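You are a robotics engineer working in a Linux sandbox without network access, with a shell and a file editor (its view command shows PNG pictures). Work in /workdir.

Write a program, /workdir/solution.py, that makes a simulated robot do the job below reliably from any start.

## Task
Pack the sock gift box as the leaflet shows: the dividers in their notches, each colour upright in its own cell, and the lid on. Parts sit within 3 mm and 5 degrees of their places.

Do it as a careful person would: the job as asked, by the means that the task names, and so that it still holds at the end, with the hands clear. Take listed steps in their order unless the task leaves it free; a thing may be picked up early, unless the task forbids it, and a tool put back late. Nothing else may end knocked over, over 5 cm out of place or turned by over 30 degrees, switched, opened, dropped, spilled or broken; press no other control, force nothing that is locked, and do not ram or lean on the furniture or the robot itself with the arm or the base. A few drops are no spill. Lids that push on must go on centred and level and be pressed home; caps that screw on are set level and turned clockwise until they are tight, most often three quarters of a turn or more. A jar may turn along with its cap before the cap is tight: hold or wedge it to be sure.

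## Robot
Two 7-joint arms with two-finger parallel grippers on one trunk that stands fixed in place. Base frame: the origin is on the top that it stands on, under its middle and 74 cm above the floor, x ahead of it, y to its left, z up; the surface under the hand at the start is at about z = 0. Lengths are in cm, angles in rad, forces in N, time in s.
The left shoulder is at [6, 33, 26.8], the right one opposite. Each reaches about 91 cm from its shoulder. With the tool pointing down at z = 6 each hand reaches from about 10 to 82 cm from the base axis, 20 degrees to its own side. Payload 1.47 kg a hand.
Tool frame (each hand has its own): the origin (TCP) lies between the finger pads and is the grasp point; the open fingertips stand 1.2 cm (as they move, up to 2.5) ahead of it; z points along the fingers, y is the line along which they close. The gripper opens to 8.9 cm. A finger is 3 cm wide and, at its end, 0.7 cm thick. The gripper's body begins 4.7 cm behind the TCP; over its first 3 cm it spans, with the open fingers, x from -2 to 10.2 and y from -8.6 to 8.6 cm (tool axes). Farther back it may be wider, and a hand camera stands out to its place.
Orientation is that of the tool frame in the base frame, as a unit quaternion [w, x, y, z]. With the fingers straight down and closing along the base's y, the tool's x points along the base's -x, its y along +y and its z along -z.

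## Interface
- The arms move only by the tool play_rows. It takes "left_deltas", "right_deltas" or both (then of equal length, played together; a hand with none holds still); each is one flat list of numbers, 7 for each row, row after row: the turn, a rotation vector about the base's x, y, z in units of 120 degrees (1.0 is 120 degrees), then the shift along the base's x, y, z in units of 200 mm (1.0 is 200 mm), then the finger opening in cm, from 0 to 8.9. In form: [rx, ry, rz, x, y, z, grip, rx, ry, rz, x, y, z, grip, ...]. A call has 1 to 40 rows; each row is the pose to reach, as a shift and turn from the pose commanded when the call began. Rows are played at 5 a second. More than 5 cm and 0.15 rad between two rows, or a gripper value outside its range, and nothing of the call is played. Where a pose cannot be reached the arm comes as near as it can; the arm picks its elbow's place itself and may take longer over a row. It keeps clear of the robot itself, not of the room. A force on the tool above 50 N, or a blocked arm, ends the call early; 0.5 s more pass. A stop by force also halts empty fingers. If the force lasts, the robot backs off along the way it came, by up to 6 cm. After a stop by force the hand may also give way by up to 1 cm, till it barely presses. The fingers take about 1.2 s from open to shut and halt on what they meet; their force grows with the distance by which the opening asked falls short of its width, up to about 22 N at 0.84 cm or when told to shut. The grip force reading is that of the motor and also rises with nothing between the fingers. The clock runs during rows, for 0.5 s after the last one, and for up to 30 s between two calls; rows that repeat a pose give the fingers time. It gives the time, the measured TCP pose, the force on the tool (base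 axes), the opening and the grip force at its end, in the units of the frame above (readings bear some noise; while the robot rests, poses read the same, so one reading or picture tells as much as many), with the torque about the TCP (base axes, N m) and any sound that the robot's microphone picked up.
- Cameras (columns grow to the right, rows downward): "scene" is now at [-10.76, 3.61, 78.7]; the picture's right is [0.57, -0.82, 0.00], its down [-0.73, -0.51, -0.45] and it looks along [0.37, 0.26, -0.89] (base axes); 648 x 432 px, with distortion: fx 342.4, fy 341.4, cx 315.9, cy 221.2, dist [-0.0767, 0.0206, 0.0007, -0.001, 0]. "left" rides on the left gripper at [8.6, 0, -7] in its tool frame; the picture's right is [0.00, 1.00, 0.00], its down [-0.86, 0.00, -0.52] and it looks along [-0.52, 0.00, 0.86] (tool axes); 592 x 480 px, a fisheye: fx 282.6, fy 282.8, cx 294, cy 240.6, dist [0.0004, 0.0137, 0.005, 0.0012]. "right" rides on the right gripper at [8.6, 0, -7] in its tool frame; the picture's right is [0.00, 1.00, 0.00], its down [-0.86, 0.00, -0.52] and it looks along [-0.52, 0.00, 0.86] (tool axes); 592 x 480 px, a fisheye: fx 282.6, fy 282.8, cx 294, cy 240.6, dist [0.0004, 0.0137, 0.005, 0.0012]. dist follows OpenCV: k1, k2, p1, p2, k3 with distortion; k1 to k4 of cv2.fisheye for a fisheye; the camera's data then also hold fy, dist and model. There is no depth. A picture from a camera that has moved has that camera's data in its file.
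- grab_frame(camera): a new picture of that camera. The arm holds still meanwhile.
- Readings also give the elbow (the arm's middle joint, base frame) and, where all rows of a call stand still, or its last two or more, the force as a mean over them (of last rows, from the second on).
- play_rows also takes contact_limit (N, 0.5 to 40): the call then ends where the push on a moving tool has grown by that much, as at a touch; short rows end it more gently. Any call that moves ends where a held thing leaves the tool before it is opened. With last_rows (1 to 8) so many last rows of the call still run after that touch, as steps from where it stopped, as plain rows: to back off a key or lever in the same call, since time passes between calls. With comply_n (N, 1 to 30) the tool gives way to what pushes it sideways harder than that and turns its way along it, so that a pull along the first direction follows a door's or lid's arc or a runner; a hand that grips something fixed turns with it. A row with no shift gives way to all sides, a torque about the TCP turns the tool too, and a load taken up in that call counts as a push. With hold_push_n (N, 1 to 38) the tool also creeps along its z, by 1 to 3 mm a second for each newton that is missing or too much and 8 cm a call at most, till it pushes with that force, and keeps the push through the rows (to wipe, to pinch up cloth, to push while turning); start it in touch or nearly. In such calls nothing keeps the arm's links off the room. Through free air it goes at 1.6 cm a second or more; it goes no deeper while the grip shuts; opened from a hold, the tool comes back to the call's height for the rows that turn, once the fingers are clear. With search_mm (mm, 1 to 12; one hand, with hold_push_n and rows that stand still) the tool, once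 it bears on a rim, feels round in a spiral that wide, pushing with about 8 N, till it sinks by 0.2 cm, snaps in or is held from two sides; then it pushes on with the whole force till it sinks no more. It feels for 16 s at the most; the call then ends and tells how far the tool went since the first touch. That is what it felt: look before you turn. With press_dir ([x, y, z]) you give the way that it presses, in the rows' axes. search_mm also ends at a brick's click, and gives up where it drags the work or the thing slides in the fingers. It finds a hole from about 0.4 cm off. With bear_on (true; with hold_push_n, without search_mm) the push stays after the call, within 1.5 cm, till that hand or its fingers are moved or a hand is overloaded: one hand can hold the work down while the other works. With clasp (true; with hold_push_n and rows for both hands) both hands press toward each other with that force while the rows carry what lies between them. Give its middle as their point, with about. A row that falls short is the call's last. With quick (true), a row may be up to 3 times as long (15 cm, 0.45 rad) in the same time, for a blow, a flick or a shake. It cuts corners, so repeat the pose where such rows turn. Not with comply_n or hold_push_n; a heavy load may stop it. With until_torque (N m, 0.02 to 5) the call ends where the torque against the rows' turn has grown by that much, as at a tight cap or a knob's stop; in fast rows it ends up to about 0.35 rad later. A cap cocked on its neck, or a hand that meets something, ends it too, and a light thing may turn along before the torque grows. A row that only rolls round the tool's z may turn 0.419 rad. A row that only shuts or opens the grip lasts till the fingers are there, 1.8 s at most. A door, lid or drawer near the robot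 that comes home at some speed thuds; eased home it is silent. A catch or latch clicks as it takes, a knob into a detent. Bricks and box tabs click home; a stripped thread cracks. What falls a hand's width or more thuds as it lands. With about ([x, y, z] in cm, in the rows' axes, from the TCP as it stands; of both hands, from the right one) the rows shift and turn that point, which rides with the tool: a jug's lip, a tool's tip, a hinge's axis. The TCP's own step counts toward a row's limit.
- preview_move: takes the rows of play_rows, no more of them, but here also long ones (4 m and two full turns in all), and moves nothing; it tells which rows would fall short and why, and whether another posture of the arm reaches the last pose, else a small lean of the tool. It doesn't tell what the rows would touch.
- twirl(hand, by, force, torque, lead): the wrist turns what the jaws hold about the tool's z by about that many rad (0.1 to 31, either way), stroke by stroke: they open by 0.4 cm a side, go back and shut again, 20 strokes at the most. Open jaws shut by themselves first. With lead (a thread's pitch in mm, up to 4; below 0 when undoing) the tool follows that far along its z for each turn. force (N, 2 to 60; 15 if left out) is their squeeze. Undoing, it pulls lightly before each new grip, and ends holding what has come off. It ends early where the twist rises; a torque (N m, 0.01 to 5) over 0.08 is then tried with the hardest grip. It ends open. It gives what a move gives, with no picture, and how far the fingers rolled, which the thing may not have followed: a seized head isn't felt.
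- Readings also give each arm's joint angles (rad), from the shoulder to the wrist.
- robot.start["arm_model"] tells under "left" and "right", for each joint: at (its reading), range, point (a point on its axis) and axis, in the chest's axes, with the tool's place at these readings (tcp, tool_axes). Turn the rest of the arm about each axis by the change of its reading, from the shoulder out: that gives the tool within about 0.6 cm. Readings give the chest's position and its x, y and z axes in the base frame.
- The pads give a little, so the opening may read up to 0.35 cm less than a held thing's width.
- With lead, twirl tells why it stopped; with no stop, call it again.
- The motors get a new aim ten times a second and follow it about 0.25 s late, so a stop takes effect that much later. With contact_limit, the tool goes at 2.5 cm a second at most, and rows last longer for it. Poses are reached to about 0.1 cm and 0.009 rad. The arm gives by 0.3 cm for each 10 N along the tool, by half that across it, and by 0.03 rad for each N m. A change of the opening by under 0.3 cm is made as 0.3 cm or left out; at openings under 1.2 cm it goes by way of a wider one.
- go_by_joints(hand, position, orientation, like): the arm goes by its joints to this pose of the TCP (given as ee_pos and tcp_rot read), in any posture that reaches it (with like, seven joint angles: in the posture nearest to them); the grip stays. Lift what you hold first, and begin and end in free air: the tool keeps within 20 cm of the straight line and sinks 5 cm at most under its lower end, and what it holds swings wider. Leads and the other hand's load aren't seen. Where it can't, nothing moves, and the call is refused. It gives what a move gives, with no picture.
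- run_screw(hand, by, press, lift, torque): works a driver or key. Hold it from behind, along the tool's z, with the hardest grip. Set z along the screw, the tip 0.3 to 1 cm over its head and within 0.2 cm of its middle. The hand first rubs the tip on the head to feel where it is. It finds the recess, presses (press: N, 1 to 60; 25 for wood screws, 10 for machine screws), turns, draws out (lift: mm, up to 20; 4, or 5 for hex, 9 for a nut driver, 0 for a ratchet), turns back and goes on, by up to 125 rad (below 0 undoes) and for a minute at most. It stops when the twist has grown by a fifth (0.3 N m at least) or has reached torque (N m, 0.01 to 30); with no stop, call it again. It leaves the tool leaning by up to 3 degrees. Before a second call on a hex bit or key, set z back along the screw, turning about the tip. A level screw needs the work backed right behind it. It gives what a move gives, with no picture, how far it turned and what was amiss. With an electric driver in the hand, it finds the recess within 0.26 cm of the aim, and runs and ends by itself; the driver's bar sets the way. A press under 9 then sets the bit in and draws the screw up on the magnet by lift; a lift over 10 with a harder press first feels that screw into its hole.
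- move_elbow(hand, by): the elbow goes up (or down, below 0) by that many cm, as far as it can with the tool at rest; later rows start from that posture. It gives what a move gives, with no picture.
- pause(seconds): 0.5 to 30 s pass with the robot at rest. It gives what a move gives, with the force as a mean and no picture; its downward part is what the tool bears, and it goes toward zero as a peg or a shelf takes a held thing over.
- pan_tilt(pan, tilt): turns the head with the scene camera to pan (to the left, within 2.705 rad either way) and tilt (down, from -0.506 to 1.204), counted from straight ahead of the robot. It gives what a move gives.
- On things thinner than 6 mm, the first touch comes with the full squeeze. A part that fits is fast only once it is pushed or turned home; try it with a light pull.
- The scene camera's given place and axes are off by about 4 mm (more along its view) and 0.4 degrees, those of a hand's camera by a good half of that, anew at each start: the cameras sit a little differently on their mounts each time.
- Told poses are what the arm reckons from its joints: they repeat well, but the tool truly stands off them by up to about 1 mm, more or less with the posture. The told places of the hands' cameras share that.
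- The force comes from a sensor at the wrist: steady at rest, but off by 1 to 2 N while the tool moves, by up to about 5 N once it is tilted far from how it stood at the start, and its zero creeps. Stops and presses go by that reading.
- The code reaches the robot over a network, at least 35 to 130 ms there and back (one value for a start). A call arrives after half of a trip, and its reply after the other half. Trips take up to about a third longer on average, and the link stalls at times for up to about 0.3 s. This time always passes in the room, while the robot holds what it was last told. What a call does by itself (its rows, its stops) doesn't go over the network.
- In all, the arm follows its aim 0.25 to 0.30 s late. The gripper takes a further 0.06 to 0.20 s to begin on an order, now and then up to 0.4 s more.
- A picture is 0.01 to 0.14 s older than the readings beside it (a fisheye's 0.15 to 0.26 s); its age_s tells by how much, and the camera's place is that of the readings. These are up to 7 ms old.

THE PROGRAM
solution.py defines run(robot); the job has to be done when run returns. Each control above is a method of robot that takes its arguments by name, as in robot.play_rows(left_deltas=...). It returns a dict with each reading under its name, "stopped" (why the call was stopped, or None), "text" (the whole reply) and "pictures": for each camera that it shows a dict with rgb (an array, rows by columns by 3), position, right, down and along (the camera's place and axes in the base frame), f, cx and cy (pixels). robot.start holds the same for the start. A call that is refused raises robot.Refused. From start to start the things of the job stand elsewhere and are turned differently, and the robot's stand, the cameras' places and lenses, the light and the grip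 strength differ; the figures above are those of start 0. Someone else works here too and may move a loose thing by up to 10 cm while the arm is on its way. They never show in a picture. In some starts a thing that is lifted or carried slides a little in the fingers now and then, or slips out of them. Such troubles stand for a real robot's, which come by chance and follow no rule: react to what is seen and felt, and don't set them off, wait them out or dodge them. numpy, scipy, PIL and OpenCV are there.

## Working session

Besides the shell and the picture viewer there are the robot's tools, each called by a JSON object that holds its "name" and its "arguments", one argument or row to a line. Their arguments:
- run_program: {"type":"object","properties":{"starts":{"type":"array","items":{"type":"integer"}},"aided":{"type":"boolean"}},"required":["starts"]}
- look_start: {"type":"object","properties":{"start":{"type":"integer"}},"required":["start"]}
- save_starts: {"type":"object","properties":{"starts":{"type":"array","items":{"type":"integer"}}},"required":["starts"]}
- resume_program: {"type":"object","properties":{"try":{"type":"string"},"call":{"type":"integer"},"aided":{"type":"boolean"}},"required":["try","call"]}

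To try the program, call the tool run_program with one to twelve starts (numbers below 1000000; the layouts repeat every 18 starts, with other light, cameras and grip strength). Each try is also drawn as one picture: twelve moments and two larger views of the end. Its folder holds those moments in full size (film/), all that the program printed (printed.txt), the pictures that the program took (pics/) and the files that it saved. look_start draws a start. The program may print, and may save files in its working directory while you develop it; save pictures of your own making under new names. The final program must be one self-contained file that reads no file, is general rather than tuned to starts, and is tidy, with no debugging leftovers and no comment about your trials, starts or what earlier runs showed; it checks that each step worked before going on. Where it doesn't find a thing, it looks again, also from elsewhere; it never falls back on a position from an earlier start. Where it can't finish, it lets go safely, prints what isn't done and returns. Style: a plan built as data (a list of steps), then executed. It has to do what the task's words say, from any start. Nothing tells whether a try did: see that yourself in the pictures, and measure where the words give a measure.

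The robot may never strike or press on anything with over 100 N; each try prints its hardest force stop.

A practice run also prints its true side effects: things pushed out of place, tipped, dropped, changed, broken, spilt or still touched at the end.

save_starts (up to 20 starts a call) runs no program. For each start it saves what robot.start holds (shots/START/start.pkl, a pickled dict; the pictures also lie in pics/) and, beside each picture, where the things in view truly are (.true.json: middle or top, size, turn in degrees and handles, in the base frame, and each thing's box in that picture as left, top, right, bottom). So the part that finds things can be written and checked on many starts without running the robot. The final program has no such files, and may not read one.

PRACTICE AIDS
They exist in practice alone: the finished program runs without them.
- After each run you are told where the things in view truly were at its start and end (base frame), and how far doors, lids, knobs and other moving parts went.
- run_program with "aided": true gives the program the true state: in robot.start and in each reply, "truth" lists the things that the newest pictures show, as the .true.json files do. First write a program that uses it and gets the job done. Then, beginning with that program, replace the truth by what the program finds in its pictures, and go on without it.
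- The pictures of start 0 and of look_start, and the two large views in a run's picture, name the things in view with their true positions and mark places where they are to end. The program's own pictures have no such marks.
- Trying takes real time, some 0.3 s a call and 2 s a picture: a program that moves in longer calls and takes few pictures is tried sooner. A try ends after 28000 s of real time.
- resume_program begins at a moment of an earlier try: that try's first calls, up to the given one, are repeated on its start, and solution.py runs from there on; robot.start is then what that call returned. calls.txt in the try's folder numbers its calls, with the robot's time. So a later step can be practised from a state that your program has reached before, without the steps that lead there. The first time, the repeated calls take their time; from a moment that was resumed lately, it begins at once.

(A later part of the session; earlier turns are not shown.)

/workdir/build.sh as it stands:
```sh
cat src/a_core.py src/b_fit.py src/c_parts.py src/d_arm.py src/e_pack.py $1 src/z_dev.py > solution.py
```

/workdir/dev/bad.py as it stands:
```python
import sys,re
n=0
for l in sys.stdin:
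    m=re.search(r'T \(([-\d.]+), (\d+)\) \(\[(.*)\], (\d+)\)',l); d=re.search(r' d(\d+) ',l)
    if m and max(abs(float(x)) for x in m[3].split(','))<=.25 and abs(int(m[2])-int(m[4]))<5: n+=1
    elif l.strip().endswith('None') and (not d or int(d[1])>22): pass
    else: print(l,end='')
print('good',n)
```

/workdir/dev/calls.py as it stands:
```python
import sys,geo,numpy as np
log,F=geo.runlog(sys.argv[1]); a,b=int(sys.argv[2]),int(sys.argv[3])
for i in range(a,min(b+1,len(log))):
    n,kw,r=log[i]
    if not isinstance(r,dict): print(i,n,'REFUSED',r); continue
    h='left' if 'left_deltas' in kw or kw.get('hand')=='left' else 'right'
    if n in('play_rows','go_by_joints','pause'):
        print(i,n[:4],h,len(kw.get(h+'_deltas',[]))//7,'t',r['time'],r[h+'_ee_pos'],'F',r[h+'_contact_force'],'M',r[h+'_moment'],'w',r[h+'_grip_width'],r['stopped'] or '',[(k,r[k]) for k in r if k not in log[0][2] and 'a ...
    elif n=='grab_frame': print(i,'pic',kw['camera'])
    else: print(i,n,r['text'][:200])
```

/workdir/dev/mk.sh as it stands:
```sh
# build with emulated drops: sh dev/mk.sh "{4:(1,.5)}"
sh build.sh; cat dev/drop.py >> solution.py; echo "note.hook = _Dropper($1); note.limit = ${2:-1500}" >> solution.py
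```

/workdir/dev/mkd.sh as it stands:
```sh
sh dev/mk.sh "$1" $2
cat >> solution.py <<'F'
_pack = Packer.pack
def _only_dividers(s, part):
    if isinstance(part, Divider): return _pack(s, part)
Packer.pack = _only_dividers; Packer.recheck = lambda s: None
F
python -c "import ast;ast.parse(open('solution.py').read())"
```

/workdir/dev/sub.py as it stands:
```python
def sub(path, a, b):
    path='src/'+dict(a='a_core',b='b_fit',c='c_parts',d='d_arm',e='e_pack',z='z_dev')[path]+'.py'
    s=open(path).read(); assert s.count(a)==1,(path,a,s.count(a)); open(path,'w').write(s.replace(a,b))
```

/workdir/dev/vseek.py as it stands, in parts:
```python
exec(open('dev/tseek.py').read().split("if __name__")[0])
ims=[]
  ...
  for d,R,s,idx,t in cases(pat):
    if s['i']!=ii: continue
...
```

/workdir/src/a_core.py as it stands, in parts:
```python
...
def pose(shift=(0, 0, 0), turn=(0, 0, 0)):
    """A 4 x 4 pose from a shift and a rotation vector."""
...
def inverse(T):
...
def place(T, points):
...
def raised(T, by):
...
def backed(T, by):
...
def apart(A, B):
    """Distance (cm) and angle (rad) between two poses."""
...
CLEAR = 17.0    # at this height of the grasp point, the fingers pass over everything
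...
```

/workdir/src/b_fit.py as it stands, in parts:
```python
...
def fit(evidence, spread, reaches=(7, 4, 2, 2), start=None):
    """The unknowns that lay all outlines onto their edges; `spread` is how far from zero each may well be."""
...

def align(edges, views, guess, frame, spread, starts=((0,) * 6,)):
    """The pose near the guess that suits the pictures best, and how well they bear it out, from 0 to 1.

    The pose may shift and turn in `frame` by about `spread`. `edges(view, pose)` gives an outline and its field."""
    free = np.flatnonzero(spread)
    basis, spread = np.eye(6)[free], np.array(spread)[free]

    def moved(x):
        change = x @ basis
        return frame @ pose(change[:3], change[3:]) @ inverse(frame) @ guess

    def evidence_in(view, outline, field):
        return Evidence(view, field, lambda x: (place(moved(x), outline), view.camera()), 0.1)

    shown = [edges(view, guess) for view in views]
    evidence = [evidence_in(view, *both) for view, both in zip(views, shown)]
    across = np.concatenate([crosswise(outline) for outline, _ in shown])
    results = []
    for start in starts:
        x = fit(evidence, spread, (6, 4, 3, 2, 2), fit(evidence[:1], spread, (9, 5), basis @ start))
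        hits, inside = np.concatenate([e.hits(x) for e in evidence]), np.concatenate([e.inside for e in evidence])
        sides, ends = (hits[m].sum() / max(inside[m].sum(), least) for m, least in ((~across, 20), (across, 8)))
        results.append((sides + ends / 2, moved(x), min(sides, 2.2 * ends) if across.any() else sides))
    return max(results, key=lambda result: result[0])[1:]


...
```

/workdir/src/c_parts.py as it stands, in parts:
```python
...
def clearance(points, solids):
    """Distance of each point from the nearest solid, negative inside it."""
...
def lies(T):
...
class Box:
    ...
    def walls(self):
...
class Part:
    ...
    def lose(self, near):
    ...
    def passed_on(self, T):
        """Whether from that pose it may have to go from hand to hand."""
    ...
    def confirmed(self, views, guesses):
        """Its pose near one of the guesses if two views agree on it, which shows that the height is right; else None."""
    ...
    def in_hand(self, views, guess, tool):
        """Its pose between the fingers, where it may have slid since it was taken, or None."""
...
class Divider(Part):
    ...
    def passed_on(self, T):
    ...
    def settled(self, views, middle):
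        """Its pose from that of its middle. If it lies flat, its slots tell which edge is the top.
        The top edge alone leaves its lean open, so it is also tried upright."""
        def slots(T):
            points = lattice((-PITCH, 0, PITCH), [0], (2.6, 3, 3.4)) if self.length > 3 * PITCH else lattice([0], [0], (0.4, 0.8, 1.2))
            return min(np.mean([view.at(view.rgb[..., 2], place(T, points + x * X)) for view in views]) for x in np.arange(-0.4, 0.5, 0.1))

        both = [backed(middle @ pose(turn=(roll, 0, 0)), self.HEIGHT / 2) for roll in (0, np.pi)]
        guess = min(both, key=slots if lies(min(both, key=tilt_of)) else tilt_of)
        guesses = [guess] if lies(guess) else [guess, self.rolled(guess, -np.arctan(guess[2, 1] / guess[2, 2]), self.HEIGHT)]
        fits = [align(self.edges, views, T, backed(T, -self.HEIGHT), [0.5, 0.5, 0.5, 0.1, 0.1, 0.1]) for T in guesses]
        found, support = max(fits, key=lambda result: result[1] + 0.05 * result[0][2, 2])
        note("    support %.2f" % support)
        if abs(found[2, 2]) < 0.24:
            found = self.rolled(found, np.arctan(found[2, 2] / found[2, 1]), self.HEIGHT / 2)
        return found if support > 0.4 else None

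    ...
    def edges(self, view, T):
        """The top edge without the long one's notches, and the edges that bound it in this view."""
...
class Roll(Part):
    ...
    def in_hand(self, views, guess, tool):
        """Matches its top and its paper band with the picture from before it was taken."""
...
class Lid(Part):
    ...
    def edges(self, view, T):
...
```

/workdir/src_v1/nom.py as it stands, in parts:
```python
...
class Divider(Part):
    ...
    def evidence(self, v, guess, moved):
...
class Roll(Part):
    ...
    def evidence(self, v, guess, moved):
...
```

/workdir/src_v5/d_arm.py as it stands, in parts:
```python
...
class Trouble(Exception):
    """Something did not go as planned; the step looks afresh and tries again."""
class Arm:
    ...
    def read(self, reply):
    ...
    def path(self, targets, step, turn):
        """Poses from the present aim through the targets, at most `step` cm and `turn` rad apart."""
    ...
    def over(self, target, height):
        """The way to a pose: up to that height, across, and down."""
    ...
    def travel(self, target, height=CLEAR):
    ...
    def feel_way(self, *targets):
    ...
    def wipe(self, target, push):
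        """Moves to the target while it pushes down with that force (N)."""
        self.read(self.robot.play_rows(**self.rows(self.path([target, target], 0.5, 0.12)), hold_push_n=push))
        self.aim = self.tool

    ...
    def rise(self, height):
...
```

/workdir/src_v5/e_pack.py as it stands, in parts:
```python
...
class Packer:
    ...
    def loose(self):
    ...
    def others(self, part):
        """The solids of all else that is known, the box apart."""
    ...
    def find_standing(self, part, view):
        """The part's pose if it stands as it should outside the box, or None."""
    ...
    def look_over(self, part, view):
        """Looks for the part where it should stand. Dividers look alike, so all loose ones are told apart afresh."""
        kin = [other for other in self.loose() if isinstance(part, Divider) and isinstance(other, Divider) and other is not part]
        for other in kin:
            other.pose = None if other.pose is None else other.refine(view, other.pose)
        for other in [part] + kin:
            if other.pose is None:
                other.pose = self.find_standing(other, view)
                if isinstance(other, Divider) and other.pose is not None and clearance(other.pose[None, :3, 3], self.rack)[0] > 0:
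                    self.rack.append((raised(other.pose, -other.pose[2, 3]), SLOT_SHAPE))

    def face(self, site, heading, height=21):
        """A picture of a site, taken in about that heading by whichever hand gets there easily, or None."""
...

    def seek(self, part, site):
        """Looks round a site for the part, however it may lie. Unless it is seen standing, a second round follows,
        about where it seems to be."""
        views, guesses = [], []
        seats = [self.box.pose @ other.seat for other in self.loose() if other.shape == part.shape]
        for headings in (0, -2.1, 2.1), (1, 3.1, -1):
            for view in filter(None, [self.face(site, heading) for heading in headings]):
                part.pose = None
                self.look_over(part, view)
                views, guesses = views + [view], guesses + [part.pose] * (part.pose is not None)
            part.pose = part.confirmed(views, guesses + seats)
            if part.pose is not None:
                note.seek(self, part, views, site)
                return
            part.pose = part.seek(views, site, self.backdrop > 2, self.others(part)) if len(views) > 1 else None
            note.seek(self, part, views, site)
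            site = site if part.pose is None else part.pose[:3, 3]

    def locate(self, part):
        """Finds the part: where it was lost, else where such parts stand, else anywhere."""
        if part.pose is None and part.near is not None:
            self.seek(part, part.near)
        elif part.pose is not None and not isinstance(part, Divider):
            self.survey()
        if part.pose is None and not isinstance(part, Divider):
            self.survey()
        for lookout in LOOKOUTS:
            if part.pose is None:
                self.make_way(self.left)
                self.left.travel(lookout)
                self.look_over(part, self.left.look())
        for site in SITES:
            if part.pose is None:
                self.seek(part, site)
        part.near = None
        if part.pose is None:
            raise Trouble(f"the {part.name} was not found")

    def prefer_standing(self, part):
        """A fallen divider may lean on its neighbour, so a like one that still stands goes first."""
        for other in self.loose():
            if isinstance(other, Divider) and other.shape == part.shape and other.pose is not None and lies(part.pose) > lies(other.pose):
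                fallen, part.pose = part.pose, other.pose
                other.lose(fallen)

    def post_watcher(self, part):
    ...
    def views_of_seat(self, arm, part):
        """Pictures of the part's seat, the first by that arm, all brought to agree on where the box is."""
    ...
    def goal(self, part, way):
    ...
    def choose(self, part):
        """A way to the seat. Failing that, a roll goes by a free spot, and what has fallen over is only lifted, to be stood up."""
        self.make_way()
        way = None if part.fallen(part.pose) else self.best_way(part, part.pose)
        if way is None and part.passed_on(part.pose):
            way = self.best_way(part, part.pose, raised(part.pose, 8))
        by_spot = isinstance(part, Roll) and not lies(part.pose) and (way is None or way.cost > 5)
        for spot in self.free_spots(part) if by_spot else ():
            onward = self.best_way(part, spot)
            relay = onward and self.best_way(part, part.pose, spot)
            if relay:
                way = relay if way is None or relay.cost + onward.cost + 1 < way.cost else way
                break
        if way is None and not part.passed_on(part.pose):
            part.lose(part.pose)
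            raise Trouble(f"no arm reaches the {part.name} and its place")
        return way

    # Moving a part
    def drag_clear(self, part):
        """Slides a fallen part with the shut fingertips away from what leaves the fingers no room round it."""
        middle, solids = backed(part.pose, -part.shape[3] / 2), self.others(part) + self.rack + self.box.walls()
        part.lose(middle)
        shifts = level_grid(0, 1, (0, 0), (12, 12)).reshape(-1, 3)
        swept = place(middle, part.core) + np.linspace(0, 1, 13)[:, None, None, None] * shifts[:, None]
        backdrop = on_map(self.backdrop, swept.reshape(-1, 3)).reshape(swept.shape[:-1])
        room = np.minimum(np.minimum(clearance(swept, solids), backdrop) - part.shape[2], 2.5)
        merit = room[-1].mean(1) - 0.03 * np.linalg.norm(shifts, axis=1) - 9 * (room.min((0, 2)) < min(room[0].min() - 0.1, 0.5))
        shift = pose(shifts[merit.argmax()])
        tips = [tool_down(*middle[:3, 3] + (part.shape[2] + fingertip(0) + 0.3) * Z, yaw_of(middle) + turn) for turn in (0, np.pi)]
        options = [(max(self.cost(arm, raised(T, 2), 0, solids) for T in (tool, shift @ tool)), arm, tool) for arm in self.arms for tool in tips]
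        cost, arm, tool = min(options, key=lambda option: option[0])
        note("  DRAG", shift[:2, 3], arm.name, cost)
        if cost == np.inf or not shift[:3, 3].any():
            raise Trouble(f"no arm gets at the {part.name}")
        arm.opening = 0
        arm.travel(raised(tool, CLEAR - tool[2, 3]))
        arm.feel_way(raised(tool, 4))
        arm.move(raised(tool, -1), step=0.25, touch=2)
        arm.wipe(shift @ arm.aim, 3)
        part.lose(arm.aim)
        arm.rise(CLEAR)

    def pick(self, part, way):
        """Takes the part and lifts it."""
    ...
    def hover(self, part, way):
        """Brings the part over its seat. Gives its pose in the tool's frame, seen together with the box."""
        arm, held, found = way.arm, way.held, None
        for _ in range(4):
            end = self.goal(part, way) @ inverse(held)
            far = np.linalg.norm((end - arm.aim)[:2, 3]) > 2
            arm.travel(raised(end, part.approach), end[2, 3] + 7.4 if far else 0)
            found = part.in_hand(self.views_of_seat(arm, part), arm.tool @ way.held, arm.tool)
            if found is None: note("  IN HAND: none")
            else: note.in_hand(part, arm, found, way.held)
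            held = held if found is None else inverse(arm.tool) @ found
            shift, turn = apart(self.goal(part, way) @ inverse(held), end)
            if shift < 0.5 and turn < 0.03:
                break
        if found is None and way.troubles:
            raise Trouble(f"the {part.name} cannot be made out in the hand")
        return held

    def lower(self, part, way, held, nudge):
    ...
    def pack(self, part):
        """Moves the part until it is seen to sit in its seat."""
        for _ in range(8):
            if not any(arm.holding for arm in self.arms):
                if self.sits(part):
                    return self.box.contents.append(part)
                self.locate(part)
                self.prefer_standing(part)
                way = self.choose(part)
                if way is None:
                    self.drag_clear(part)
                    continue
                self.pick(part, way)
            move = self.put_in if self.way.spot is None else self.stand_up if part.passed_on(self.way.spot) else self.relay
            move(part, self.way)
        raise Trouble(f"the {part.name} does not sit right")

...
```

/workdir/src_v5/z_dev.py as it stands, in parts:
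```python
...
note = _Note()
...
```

View /workdir/out/z.png

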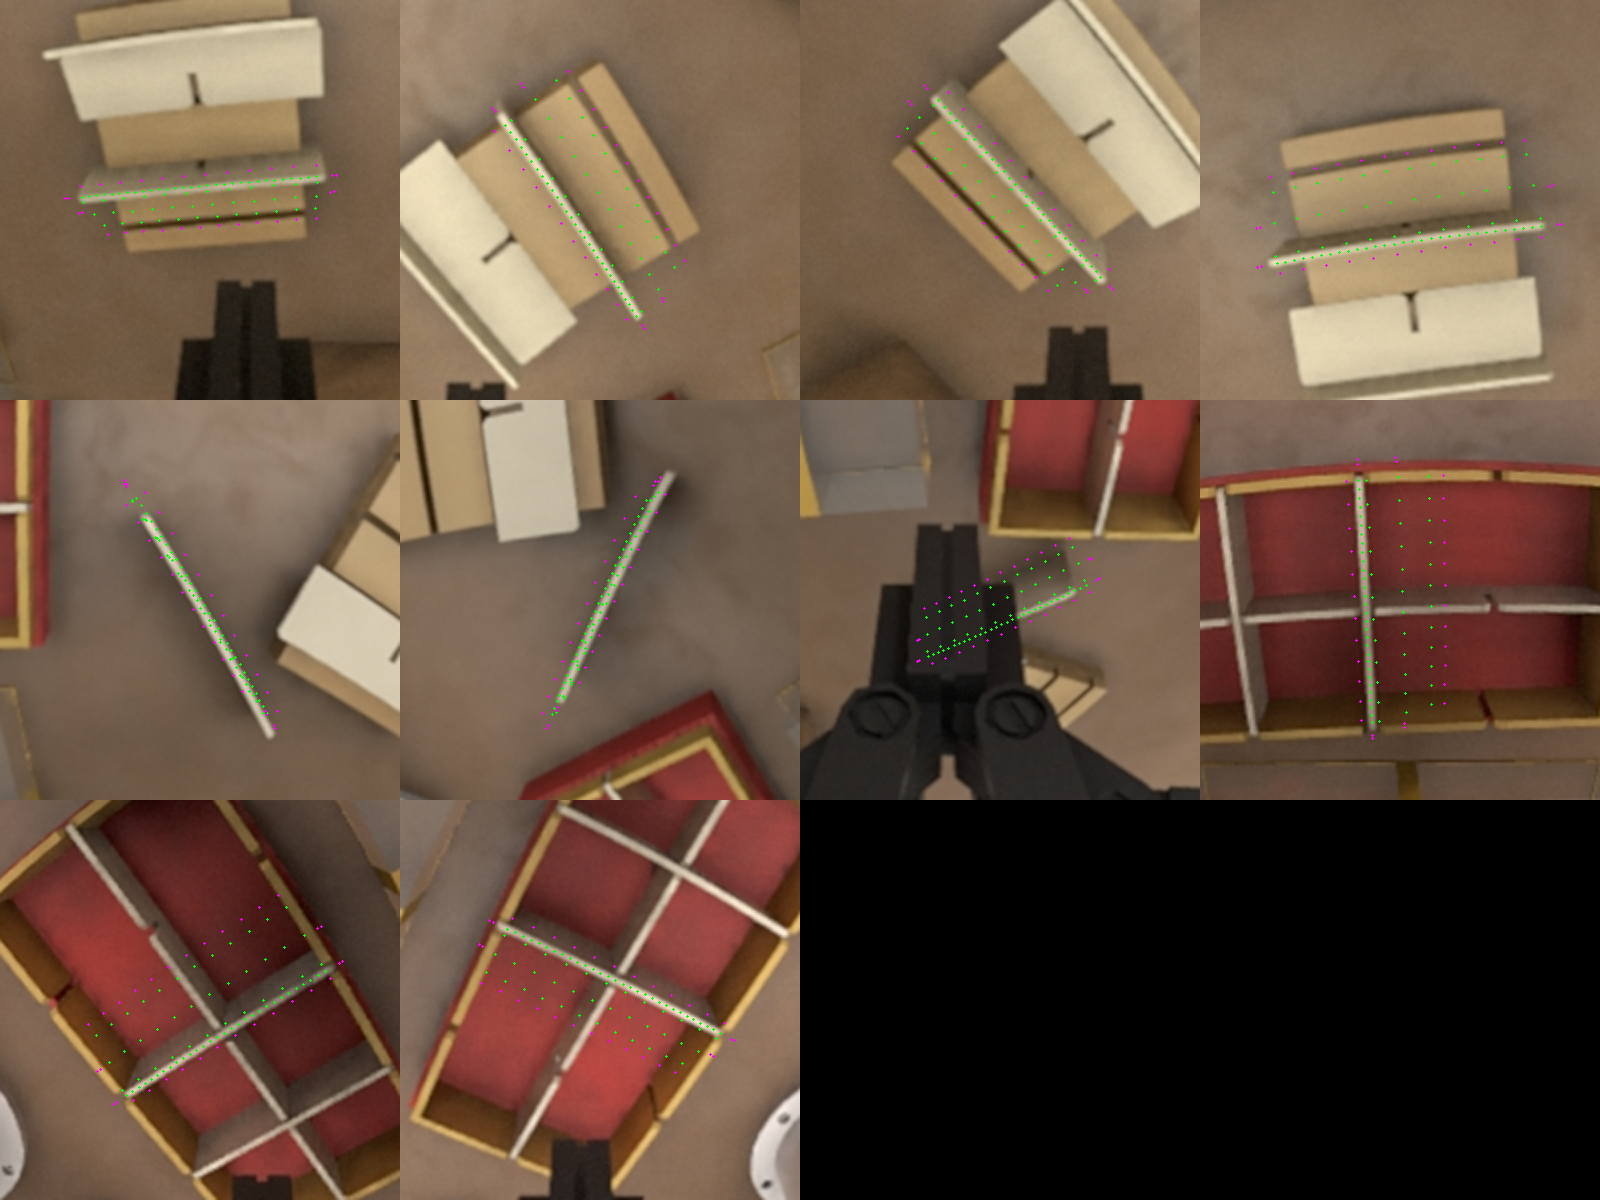

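```bash
cd /workdir; python dev/vseek.py 025_start52:254; cat > /tmp/e.py <<'E'
exec(open('dev/sub.py').read())
sub('b','''def align(edges, views, guess, frame, spread, starts=((0,) * 6,)):''','''def align(edges, views, guess, frame, spread, starts=((0,) * 6,), reach=9):''')
sub('b','''    The pose may shift and turn in `frame` by about `spread`. `edges(view, pose)` gives an outline and its field."""''',
'''    The pose may shift and turn in `frame` by about `spread`. `edges(view, pose)` gives an outline and its field,
    which is searched within `reach` pixels."""''')
sub('b','''        x = fit(evidence, spread, (6, 4, 3, 2, 2), fit(evidence[:1], spread, (9, 5), basis @ start))''',
'''        x = fit(evidence[:1], spread, [r for r in (9, 5) if r <= reach], basis @ start)
        x = fit(evidence, spread, [r for r in (6, 4, 3, 2, 2) if r <= reach], x)''')
sub('c','''[0.5, 0.5, 0.5, 0.1, 0.1, 0.1]) for T in guesses]''','''[0.3, 0.3, 0.3, 0.1, 0.03, 0.03], reach=3) for T in guesses]''')
E
python /tmp/e.py; sh build.sh
(python dev/tseek.py '025_start[23]*' divider > /tmp/s1.txt 2>&1 & python dev/tseek.py '025_start[45]*' divider > /tmp/s2.txt 2>&1; wait); cat /tmp/s1.txt /tmp/s2.txt | python dev/bad.py;  cat /tmp/s1.txt /tmp/s2.txt | awk '{print $6}' | sort | head -20 | tr '\n' ' '
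```

```text
025_start52 254 {'name': 'short divider', 'centre': [23.8, 45.9, 3.1], 'size': [11.9, 0.3, 3.8], 'yaw': -82.0, 'tilt': 7, 'foot_top_z': [1.2, 5.0]} ['0     seek 0.91 14945 [0.896 0.819]', '0     support 0.39'] [23.957 45.749  2.97 ]
2527 92 short 2 0.87 0.52 d3 T (2.5, 90) ([-0.1, 0.2, 0.3], 90)
2527 152 short 2 0.89 0.51 d2 T (2.5, 90) ([-0.0, 0.1, 0.3], 74)
2550 276 short 2 0.93 0.67 d1 T (3.1, 0) ([-3.9, -0.7, -0.6], 90)
2550 442 short 2 0.87 0.64 d1 T (0.2, 90) ([-0.0, 0.1, -0.2], 67)
2551 65 long  3 0.33 d6 T (0.2, 90) None
2551 234 short 3 0.99 0.68 d7 T (3.8, 105) ([-0.1, 0.1, -0.0], 90)
2552 254 short 2 0.91 0.78 d2 T (3.1, 7) ([0.3, 0.0, 0.0], 1)
good 49
0.45 0.50 0.51 0.51 0.52 0.52 0.57 0.59 0.60 0.62 0.64 0.64 0.66 0.66 0.67 0.67 0.67 0.67 0.67 0.67 
```

View /workdir/out/z.png

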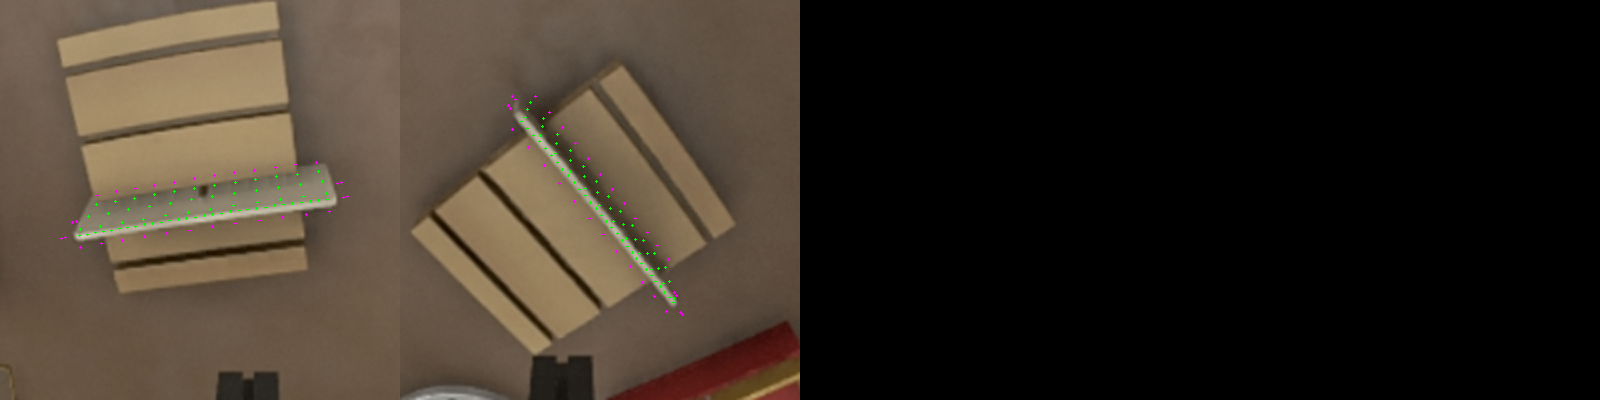

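```bash
cd /workdir; python dev/calls.py 25_50 422 428 | cut -c1-260; grep -h DRAG runs/*/notes.txt; sed -n '/^2[0-9][0-9]/p' runs/025_start50/notes.txt | cut -c1-150 | head -20; python dev/calls.py 25_50 228 234 | cut -c1-200
```

```text
422 go_b left 0 t 813.1 [11.23, 62.54, 22.02] F [0.4, -0.3, 0.1] M [0.05, 0.07, -0.02] w 0.0  [('stops so far', '1, the hardest at 50 N')]
423 play left 6 t 815.0 [14.79, 63.88, 17.01] F [0.0, -0.1, 0.1] M [0.02, 0.01, -0.03] w 0.0  [('stops so far', '1, the hardest at 50 N')]
424 play left 22 t 820.3 [14.81, 63.81, 7.15] F [0.4, 0.0, 0.2] M [0.01, 0.07, -0.02] w 0.0  [('stops so far', '1, the hardest at 50 N')]
425 play left 22 t 824.9 [14.81, 63.83, 2.72] F [0.3, -0.4, 0.5] M [0.07, 0.05, -0.02] w 0.0 stopped in row 20 (left hand): the force on the tool changed by as much as was asked; the commanded pose now lies on the row's line, as far along as the tool got [('st
426 play left 6 t 826.7 [12.78, 63.85, 2.71] F [1.5, -0.2, 3.1] M [0.04, 0.08, -0.02] w 0.0  [('stops so far', '1, the hardest at 50 N')]
427 play left 12 t 829.7 [12.83, 63.8, 16.87] F [0.5, -0.1, 0.4] M [0.03, 0.08, -0.03] w 0.0  [('stops so far', '1, the hardest at 50 N')]
428 preview_move every row is in reach
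422   DRAG [-2.  0.] left 0.0
406   DRAG [-1.  8.] left 0.0
210     support 0.84
210   check (([-0.  , -0.01,  0.07]), 'err [-0.04  0.09  0.07] tilt 0 vs 0.2')
217 short divider left cost 0.0 
229     support 0.50
229   SLID [ 0.1   0.01 -0.04] -4.8 err [ 0.11 -0.04 -0.08] tilt 6 vs 4.6
232     support 0.47
232   SLID [ 0.4   0.04 -0.5 ] -9.4 err [ 0.15  0.04 -0.12] tilt 7 vs 4.7
233 TROUBLE the left arm was stopped on its way
245     support 0.51
245   SLID [ 0.88  0.05 -1.21] -13.6 err [-0.01  0.03 -0.04] tilt 14 vs 13.1
248     support 0.28
248   IN HAND: none
248 TROUBLE the short divider cannot be made out in the hand
276   SEEK short divider [22.42 61.55 18.48] (([23.03, 62.28,  3.1 ]), 0) truth [([19.3, 61.6, 2.5], -125.0, 90), ([23.1, 62.3, 3.1], -125.0, 0)]
280 short divider left cost 0.0 
292     support 0.74
292   in hand [ 0.08  0.05 -0.01] -0.4 err [-0.02  0.09 -0.03] tilt 0 vs 0.5
228 pic left
229 pic right
230 play left 5 t 502.5 [29.41, 29.69, 9.77] F [-4.2, -0.4, 37.1] M [0.06, 0.06, -0.04] w 0.27  
231 pic left
232 pic right
233 play left 5 t 504.3 [29.64, 29.75, 9.25] F [-0.6, -0.1, 4.7] M [0.04, -0.07, -0.04] w 0.27 stopped in row 4 (left hand): the force on the tool passed its limit at 50 N (the readings are from after
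234 paus right 0 t 506.4 [33.09, 8.15, 16.05] F [0.3, -0.1, 0.2] M [0.03, 0.06, 0.01] w 0.0  [('stops so far', '1, the hardest at 50 N')]
```

```bash
cd /workdir; cat > /tmp/e.py <<'E'
exec(open('dev/sub.py').read())
sub('c','''        fits = [align(self.edges, views, T, backed(T, -self.HEIGHT), [0.3, 0.3, 0.3, 0.1, 0.03, 0.03], reach=3) for T in guesses]
''','''        fits = [align(self.edges, views, T, backed(T, -self.HEIGHT), [0.5, 0.5, 0.5, 0.1, 0.1, 0.1], reach=reach)
                for T in guesses for reach in (3, 9)]
''')
sub('d','''self.path([target, target], 0.5, 0.12)''','''self.path([self.aim] * 5 + [target] * 2, 0.5, 0.12)''')
sub('e','''        for other in [part] + kin:
            if other.pose is None:''','''        for other in sorted(kin + [part], key=lambda other: -other.shape[0]):
            if other.pose is None:''')
s=open('src/e_pack.py').read()
a=s.index('    def seek(self, part, site):'); b=s.index('    def locate(self, part):')
s=s[:a]+'''    def seek(self, part, site):
        """Looks round a site for the part, however it may lie. Unless it is seen to stand as it should,
        a second round follows, about where it seems to be."""
        views, guesses = [], [self.box.pose @ other.seat for other in self.loose() if other.shape == part.shape]
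        for headings in (0, -2.1, 2.1), (1, 3.1, -1):
            fresh = [view for view in (self.face(site, heading) for heading in headings) if view]
            views += fresh
            if not isinstance(part, Divider):
                guesses = [T for T in (self.find_standing(part, view) for view in fresh) if T is not None] + guesses
                found = part.confirmed(views, guesses)
                if found is not None:
                    part.pose = found
                    note.seek(self, part, views, site)
                    return
            found = part.seek(views, site, self.backdrop > 2, self.others(part)) if len(views) > 1 else None
            if found is not None:
                part.pose, site = found, found[:3, 3]
            note.seek(self, part, views, site)

'''+s[b:]
open('src/e_pack.py','w').write(s)
sub('e','''        """A fallen divider may lean on its neighbour, so a like one that still stands goes first."""
        for other in self.loose():
            if isinstance(other, Divider) and other.shape == part.shape and other.pose is not None and lies(part.pose) > lies(other.pose):
                fallen, part.pose = part.pose, other.pose
                other.lose(fallen)
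''','''        """If a divider has fallen against a like one that still stands, that one goes first."""
        if isinstance(part, Divider) and lies(part.pose):
            fallen, core = part.pose, place(backed(part.pose, -part.HEIGHT / 2), part.core)
            for other in self.loose():
                if other.shape == part.shape and other.pose is not None and not lies(other.pose):
                    if clearance(core, [(other.pose, other.shape)]).min() < 4 and core[:, 2].mean() < other.pose[2, 3] + 3:
                        part.pose = other.pose
                        return other.lose(fallen)
''')
sub('e','''        middle, solids = backed(part.pose, -part.shape[3] / 2), self.others(part) + self.rack + self.box.walls()
        part.lose(middle)
''','''        middle, solids = backed(part.pose, -part.shape[3] / 2), self.others(part) + self.rack + self.box.walls()
''')
sub('e','''leaves the fingers no room round it."""''','''leaves the fingers no room round it.
        Tells whether that could be done."""''')
sub('e','''- part.shape[2], 2.5)
        merit = room[-1].mean(1) - 0.03''','''- part.shape[2], 4)
        merit = room[-1].mean(1) - 0.05''')
sub('e','''        if cost == np.inf or not shift[:3, 3].any():
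            raise Trouble(f"no arm gets at the {part.name}")
        arm.opening = 0
''','''        if cost == np.inf or np.linalg.norm(shift[:3, 3]) < 1.5:
            return False
        part.lose(middle)
        arm.opening = 0
''')
sub('e','''        part.lose(arm.aim)
        arm.rise(CLEAR)
''','''        part.lose(arm.aim)
        arm.rise(CLEAR)
        return True
''')
sub('e','''        if way is None and not part.passed_on(part.pose):
            part.lose(part.pose)
            raise Trouble(f"no arm reaches the {part.name} and its place")
        return way
''','''        return way
''')
sub('e','''                if way is None:
                    self.drag_clear(part)
                    continue
                self.pick(part, way)
''','''                if part.passed_on(part.pose) and (way is None or way.cost > 2.5 and lies(part.pose)) and self.drag_clear(part):
                    continue
                if way is None:
                    part.lose(part.pose)
                    raise Trouble(f"no arm reaches the {part.name} and its place")
                self.pick(part, way)
''')
sub('e','''        arm, held, found = way.arm, way.held, None
        for _ in range(4):
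            end = self.goal(part, way) @ inverse(held)
            far = np.linalg.norm((end - arm.aim)[:2, 3]) > 2
            arm.travel(raised(end, part.approach), end[2, 3] + 7.4 if far else 0)
            found = part.in_hand(self.views_of_seat(arm, part), arm.tool @ way.held, arm.tool)
            if found is None: note("  IN HAND: none")
            else: note.in_hand(part, arm, found, way.held)
            held = held if found is None else inverse(arm.tool) @ found
            shift, turn = apart(self.goal(part, way) @ inverse(held), end)
            if shift < 0.5 and turn < 0.03:
                break
        if found is None and way.troubles:
            raise Trouble(f"the {part.name} cannot be made out in the hand")
        return held
''','''        arm, held = way.arm, way.held
        for _ in range(4):
            end = self.goal(part, way) @ inverse(held)
            if np.linalg.norm((end - arm.aim)[:2, 3]) > 2:
                arm.travel(raised(end, 7.4), end[2, 3] + 7.4)
            arm.feel_way(*arm.over(raised(end, part.approach), end[2, 3] + part.approach))
            found = part.in_hand(self.views_of_seat(arm, part), arm.tool @ way.held, arm.tool)
            if found is None:
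                note("  IN HAND: none")
                raise Trouble(f"the {part.name} cannot be made out in the hand")
            note.in_hand(part, arm, found, way.held)
            held = inverse(arm.tool) @ found
            shift, turn = apart(self.goal(part, way) @ inverse(held), end)
            if shift < 0.5 and turn < 0.03:
                break
        return held
''')
E
python /tmp/e.py; sh build.sh; grep -h "  match\|    support" runs/0{19,20,24}*/notes.txt | awk '{print $2,$3}' | sort | awk '{if(c[$1]++<12) printf "%s %s; ", $1,$2}'; grep -c "IN HAND: none" runs/*/notes.txt | grep -v ":0"
```

```text
match 0.72; match 0.74; match 0.75; match 0.76; match 0.77; match 0.77; match 0.78; match 0.78; match 0.78; match 0.81; match 0.81; match 0.81; support 0.04; support 0.14; support 0.18; support 0.22; support 0.29; support 0.35; support 0.35; support 0.39; support 0.39; support 0.41; support 0.41; support 0.48; runs/012_start1/notes.txt:1
runs/018_start11/notes.txt:24
runs/025_start20/notes.txt:8
runs/025_start50/notes.txt:1
```

```bash
cd /workdir; grep -B3 -m2 "IN HAND: none" runs/018_start11/notes.txt | cut -c1-170; for f in runs/0{19,20,21,22,23,24}*/notes.txt; do grep -B1 -E "in hand|SLID" $f | grep -E "support" ; done | awk '{print $3}' | sort | head -20 | tr '\n' ' '; sh dev/mkd.sh "[(range(0,4),2,.25)]" 1000
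```

```text
615     support 0.75
615   SLID [-0.06  0.03 -0.19] 8.4 err [-0.27 -0.05  0.18] tilt 8 vs 8.8
617     support 0.19
617   IN HAND: none
618   STOPPED early 4.015821460598309
620     support 0.05
620   IN HAND: none
0.42 0.51 0.55 0.56 0.58 0.61 0.64 0.68 0.68 0.68 0.68 0.69 0.69 0.70 0.70 0.70 0.70 0.70 0.70 0.71 
```

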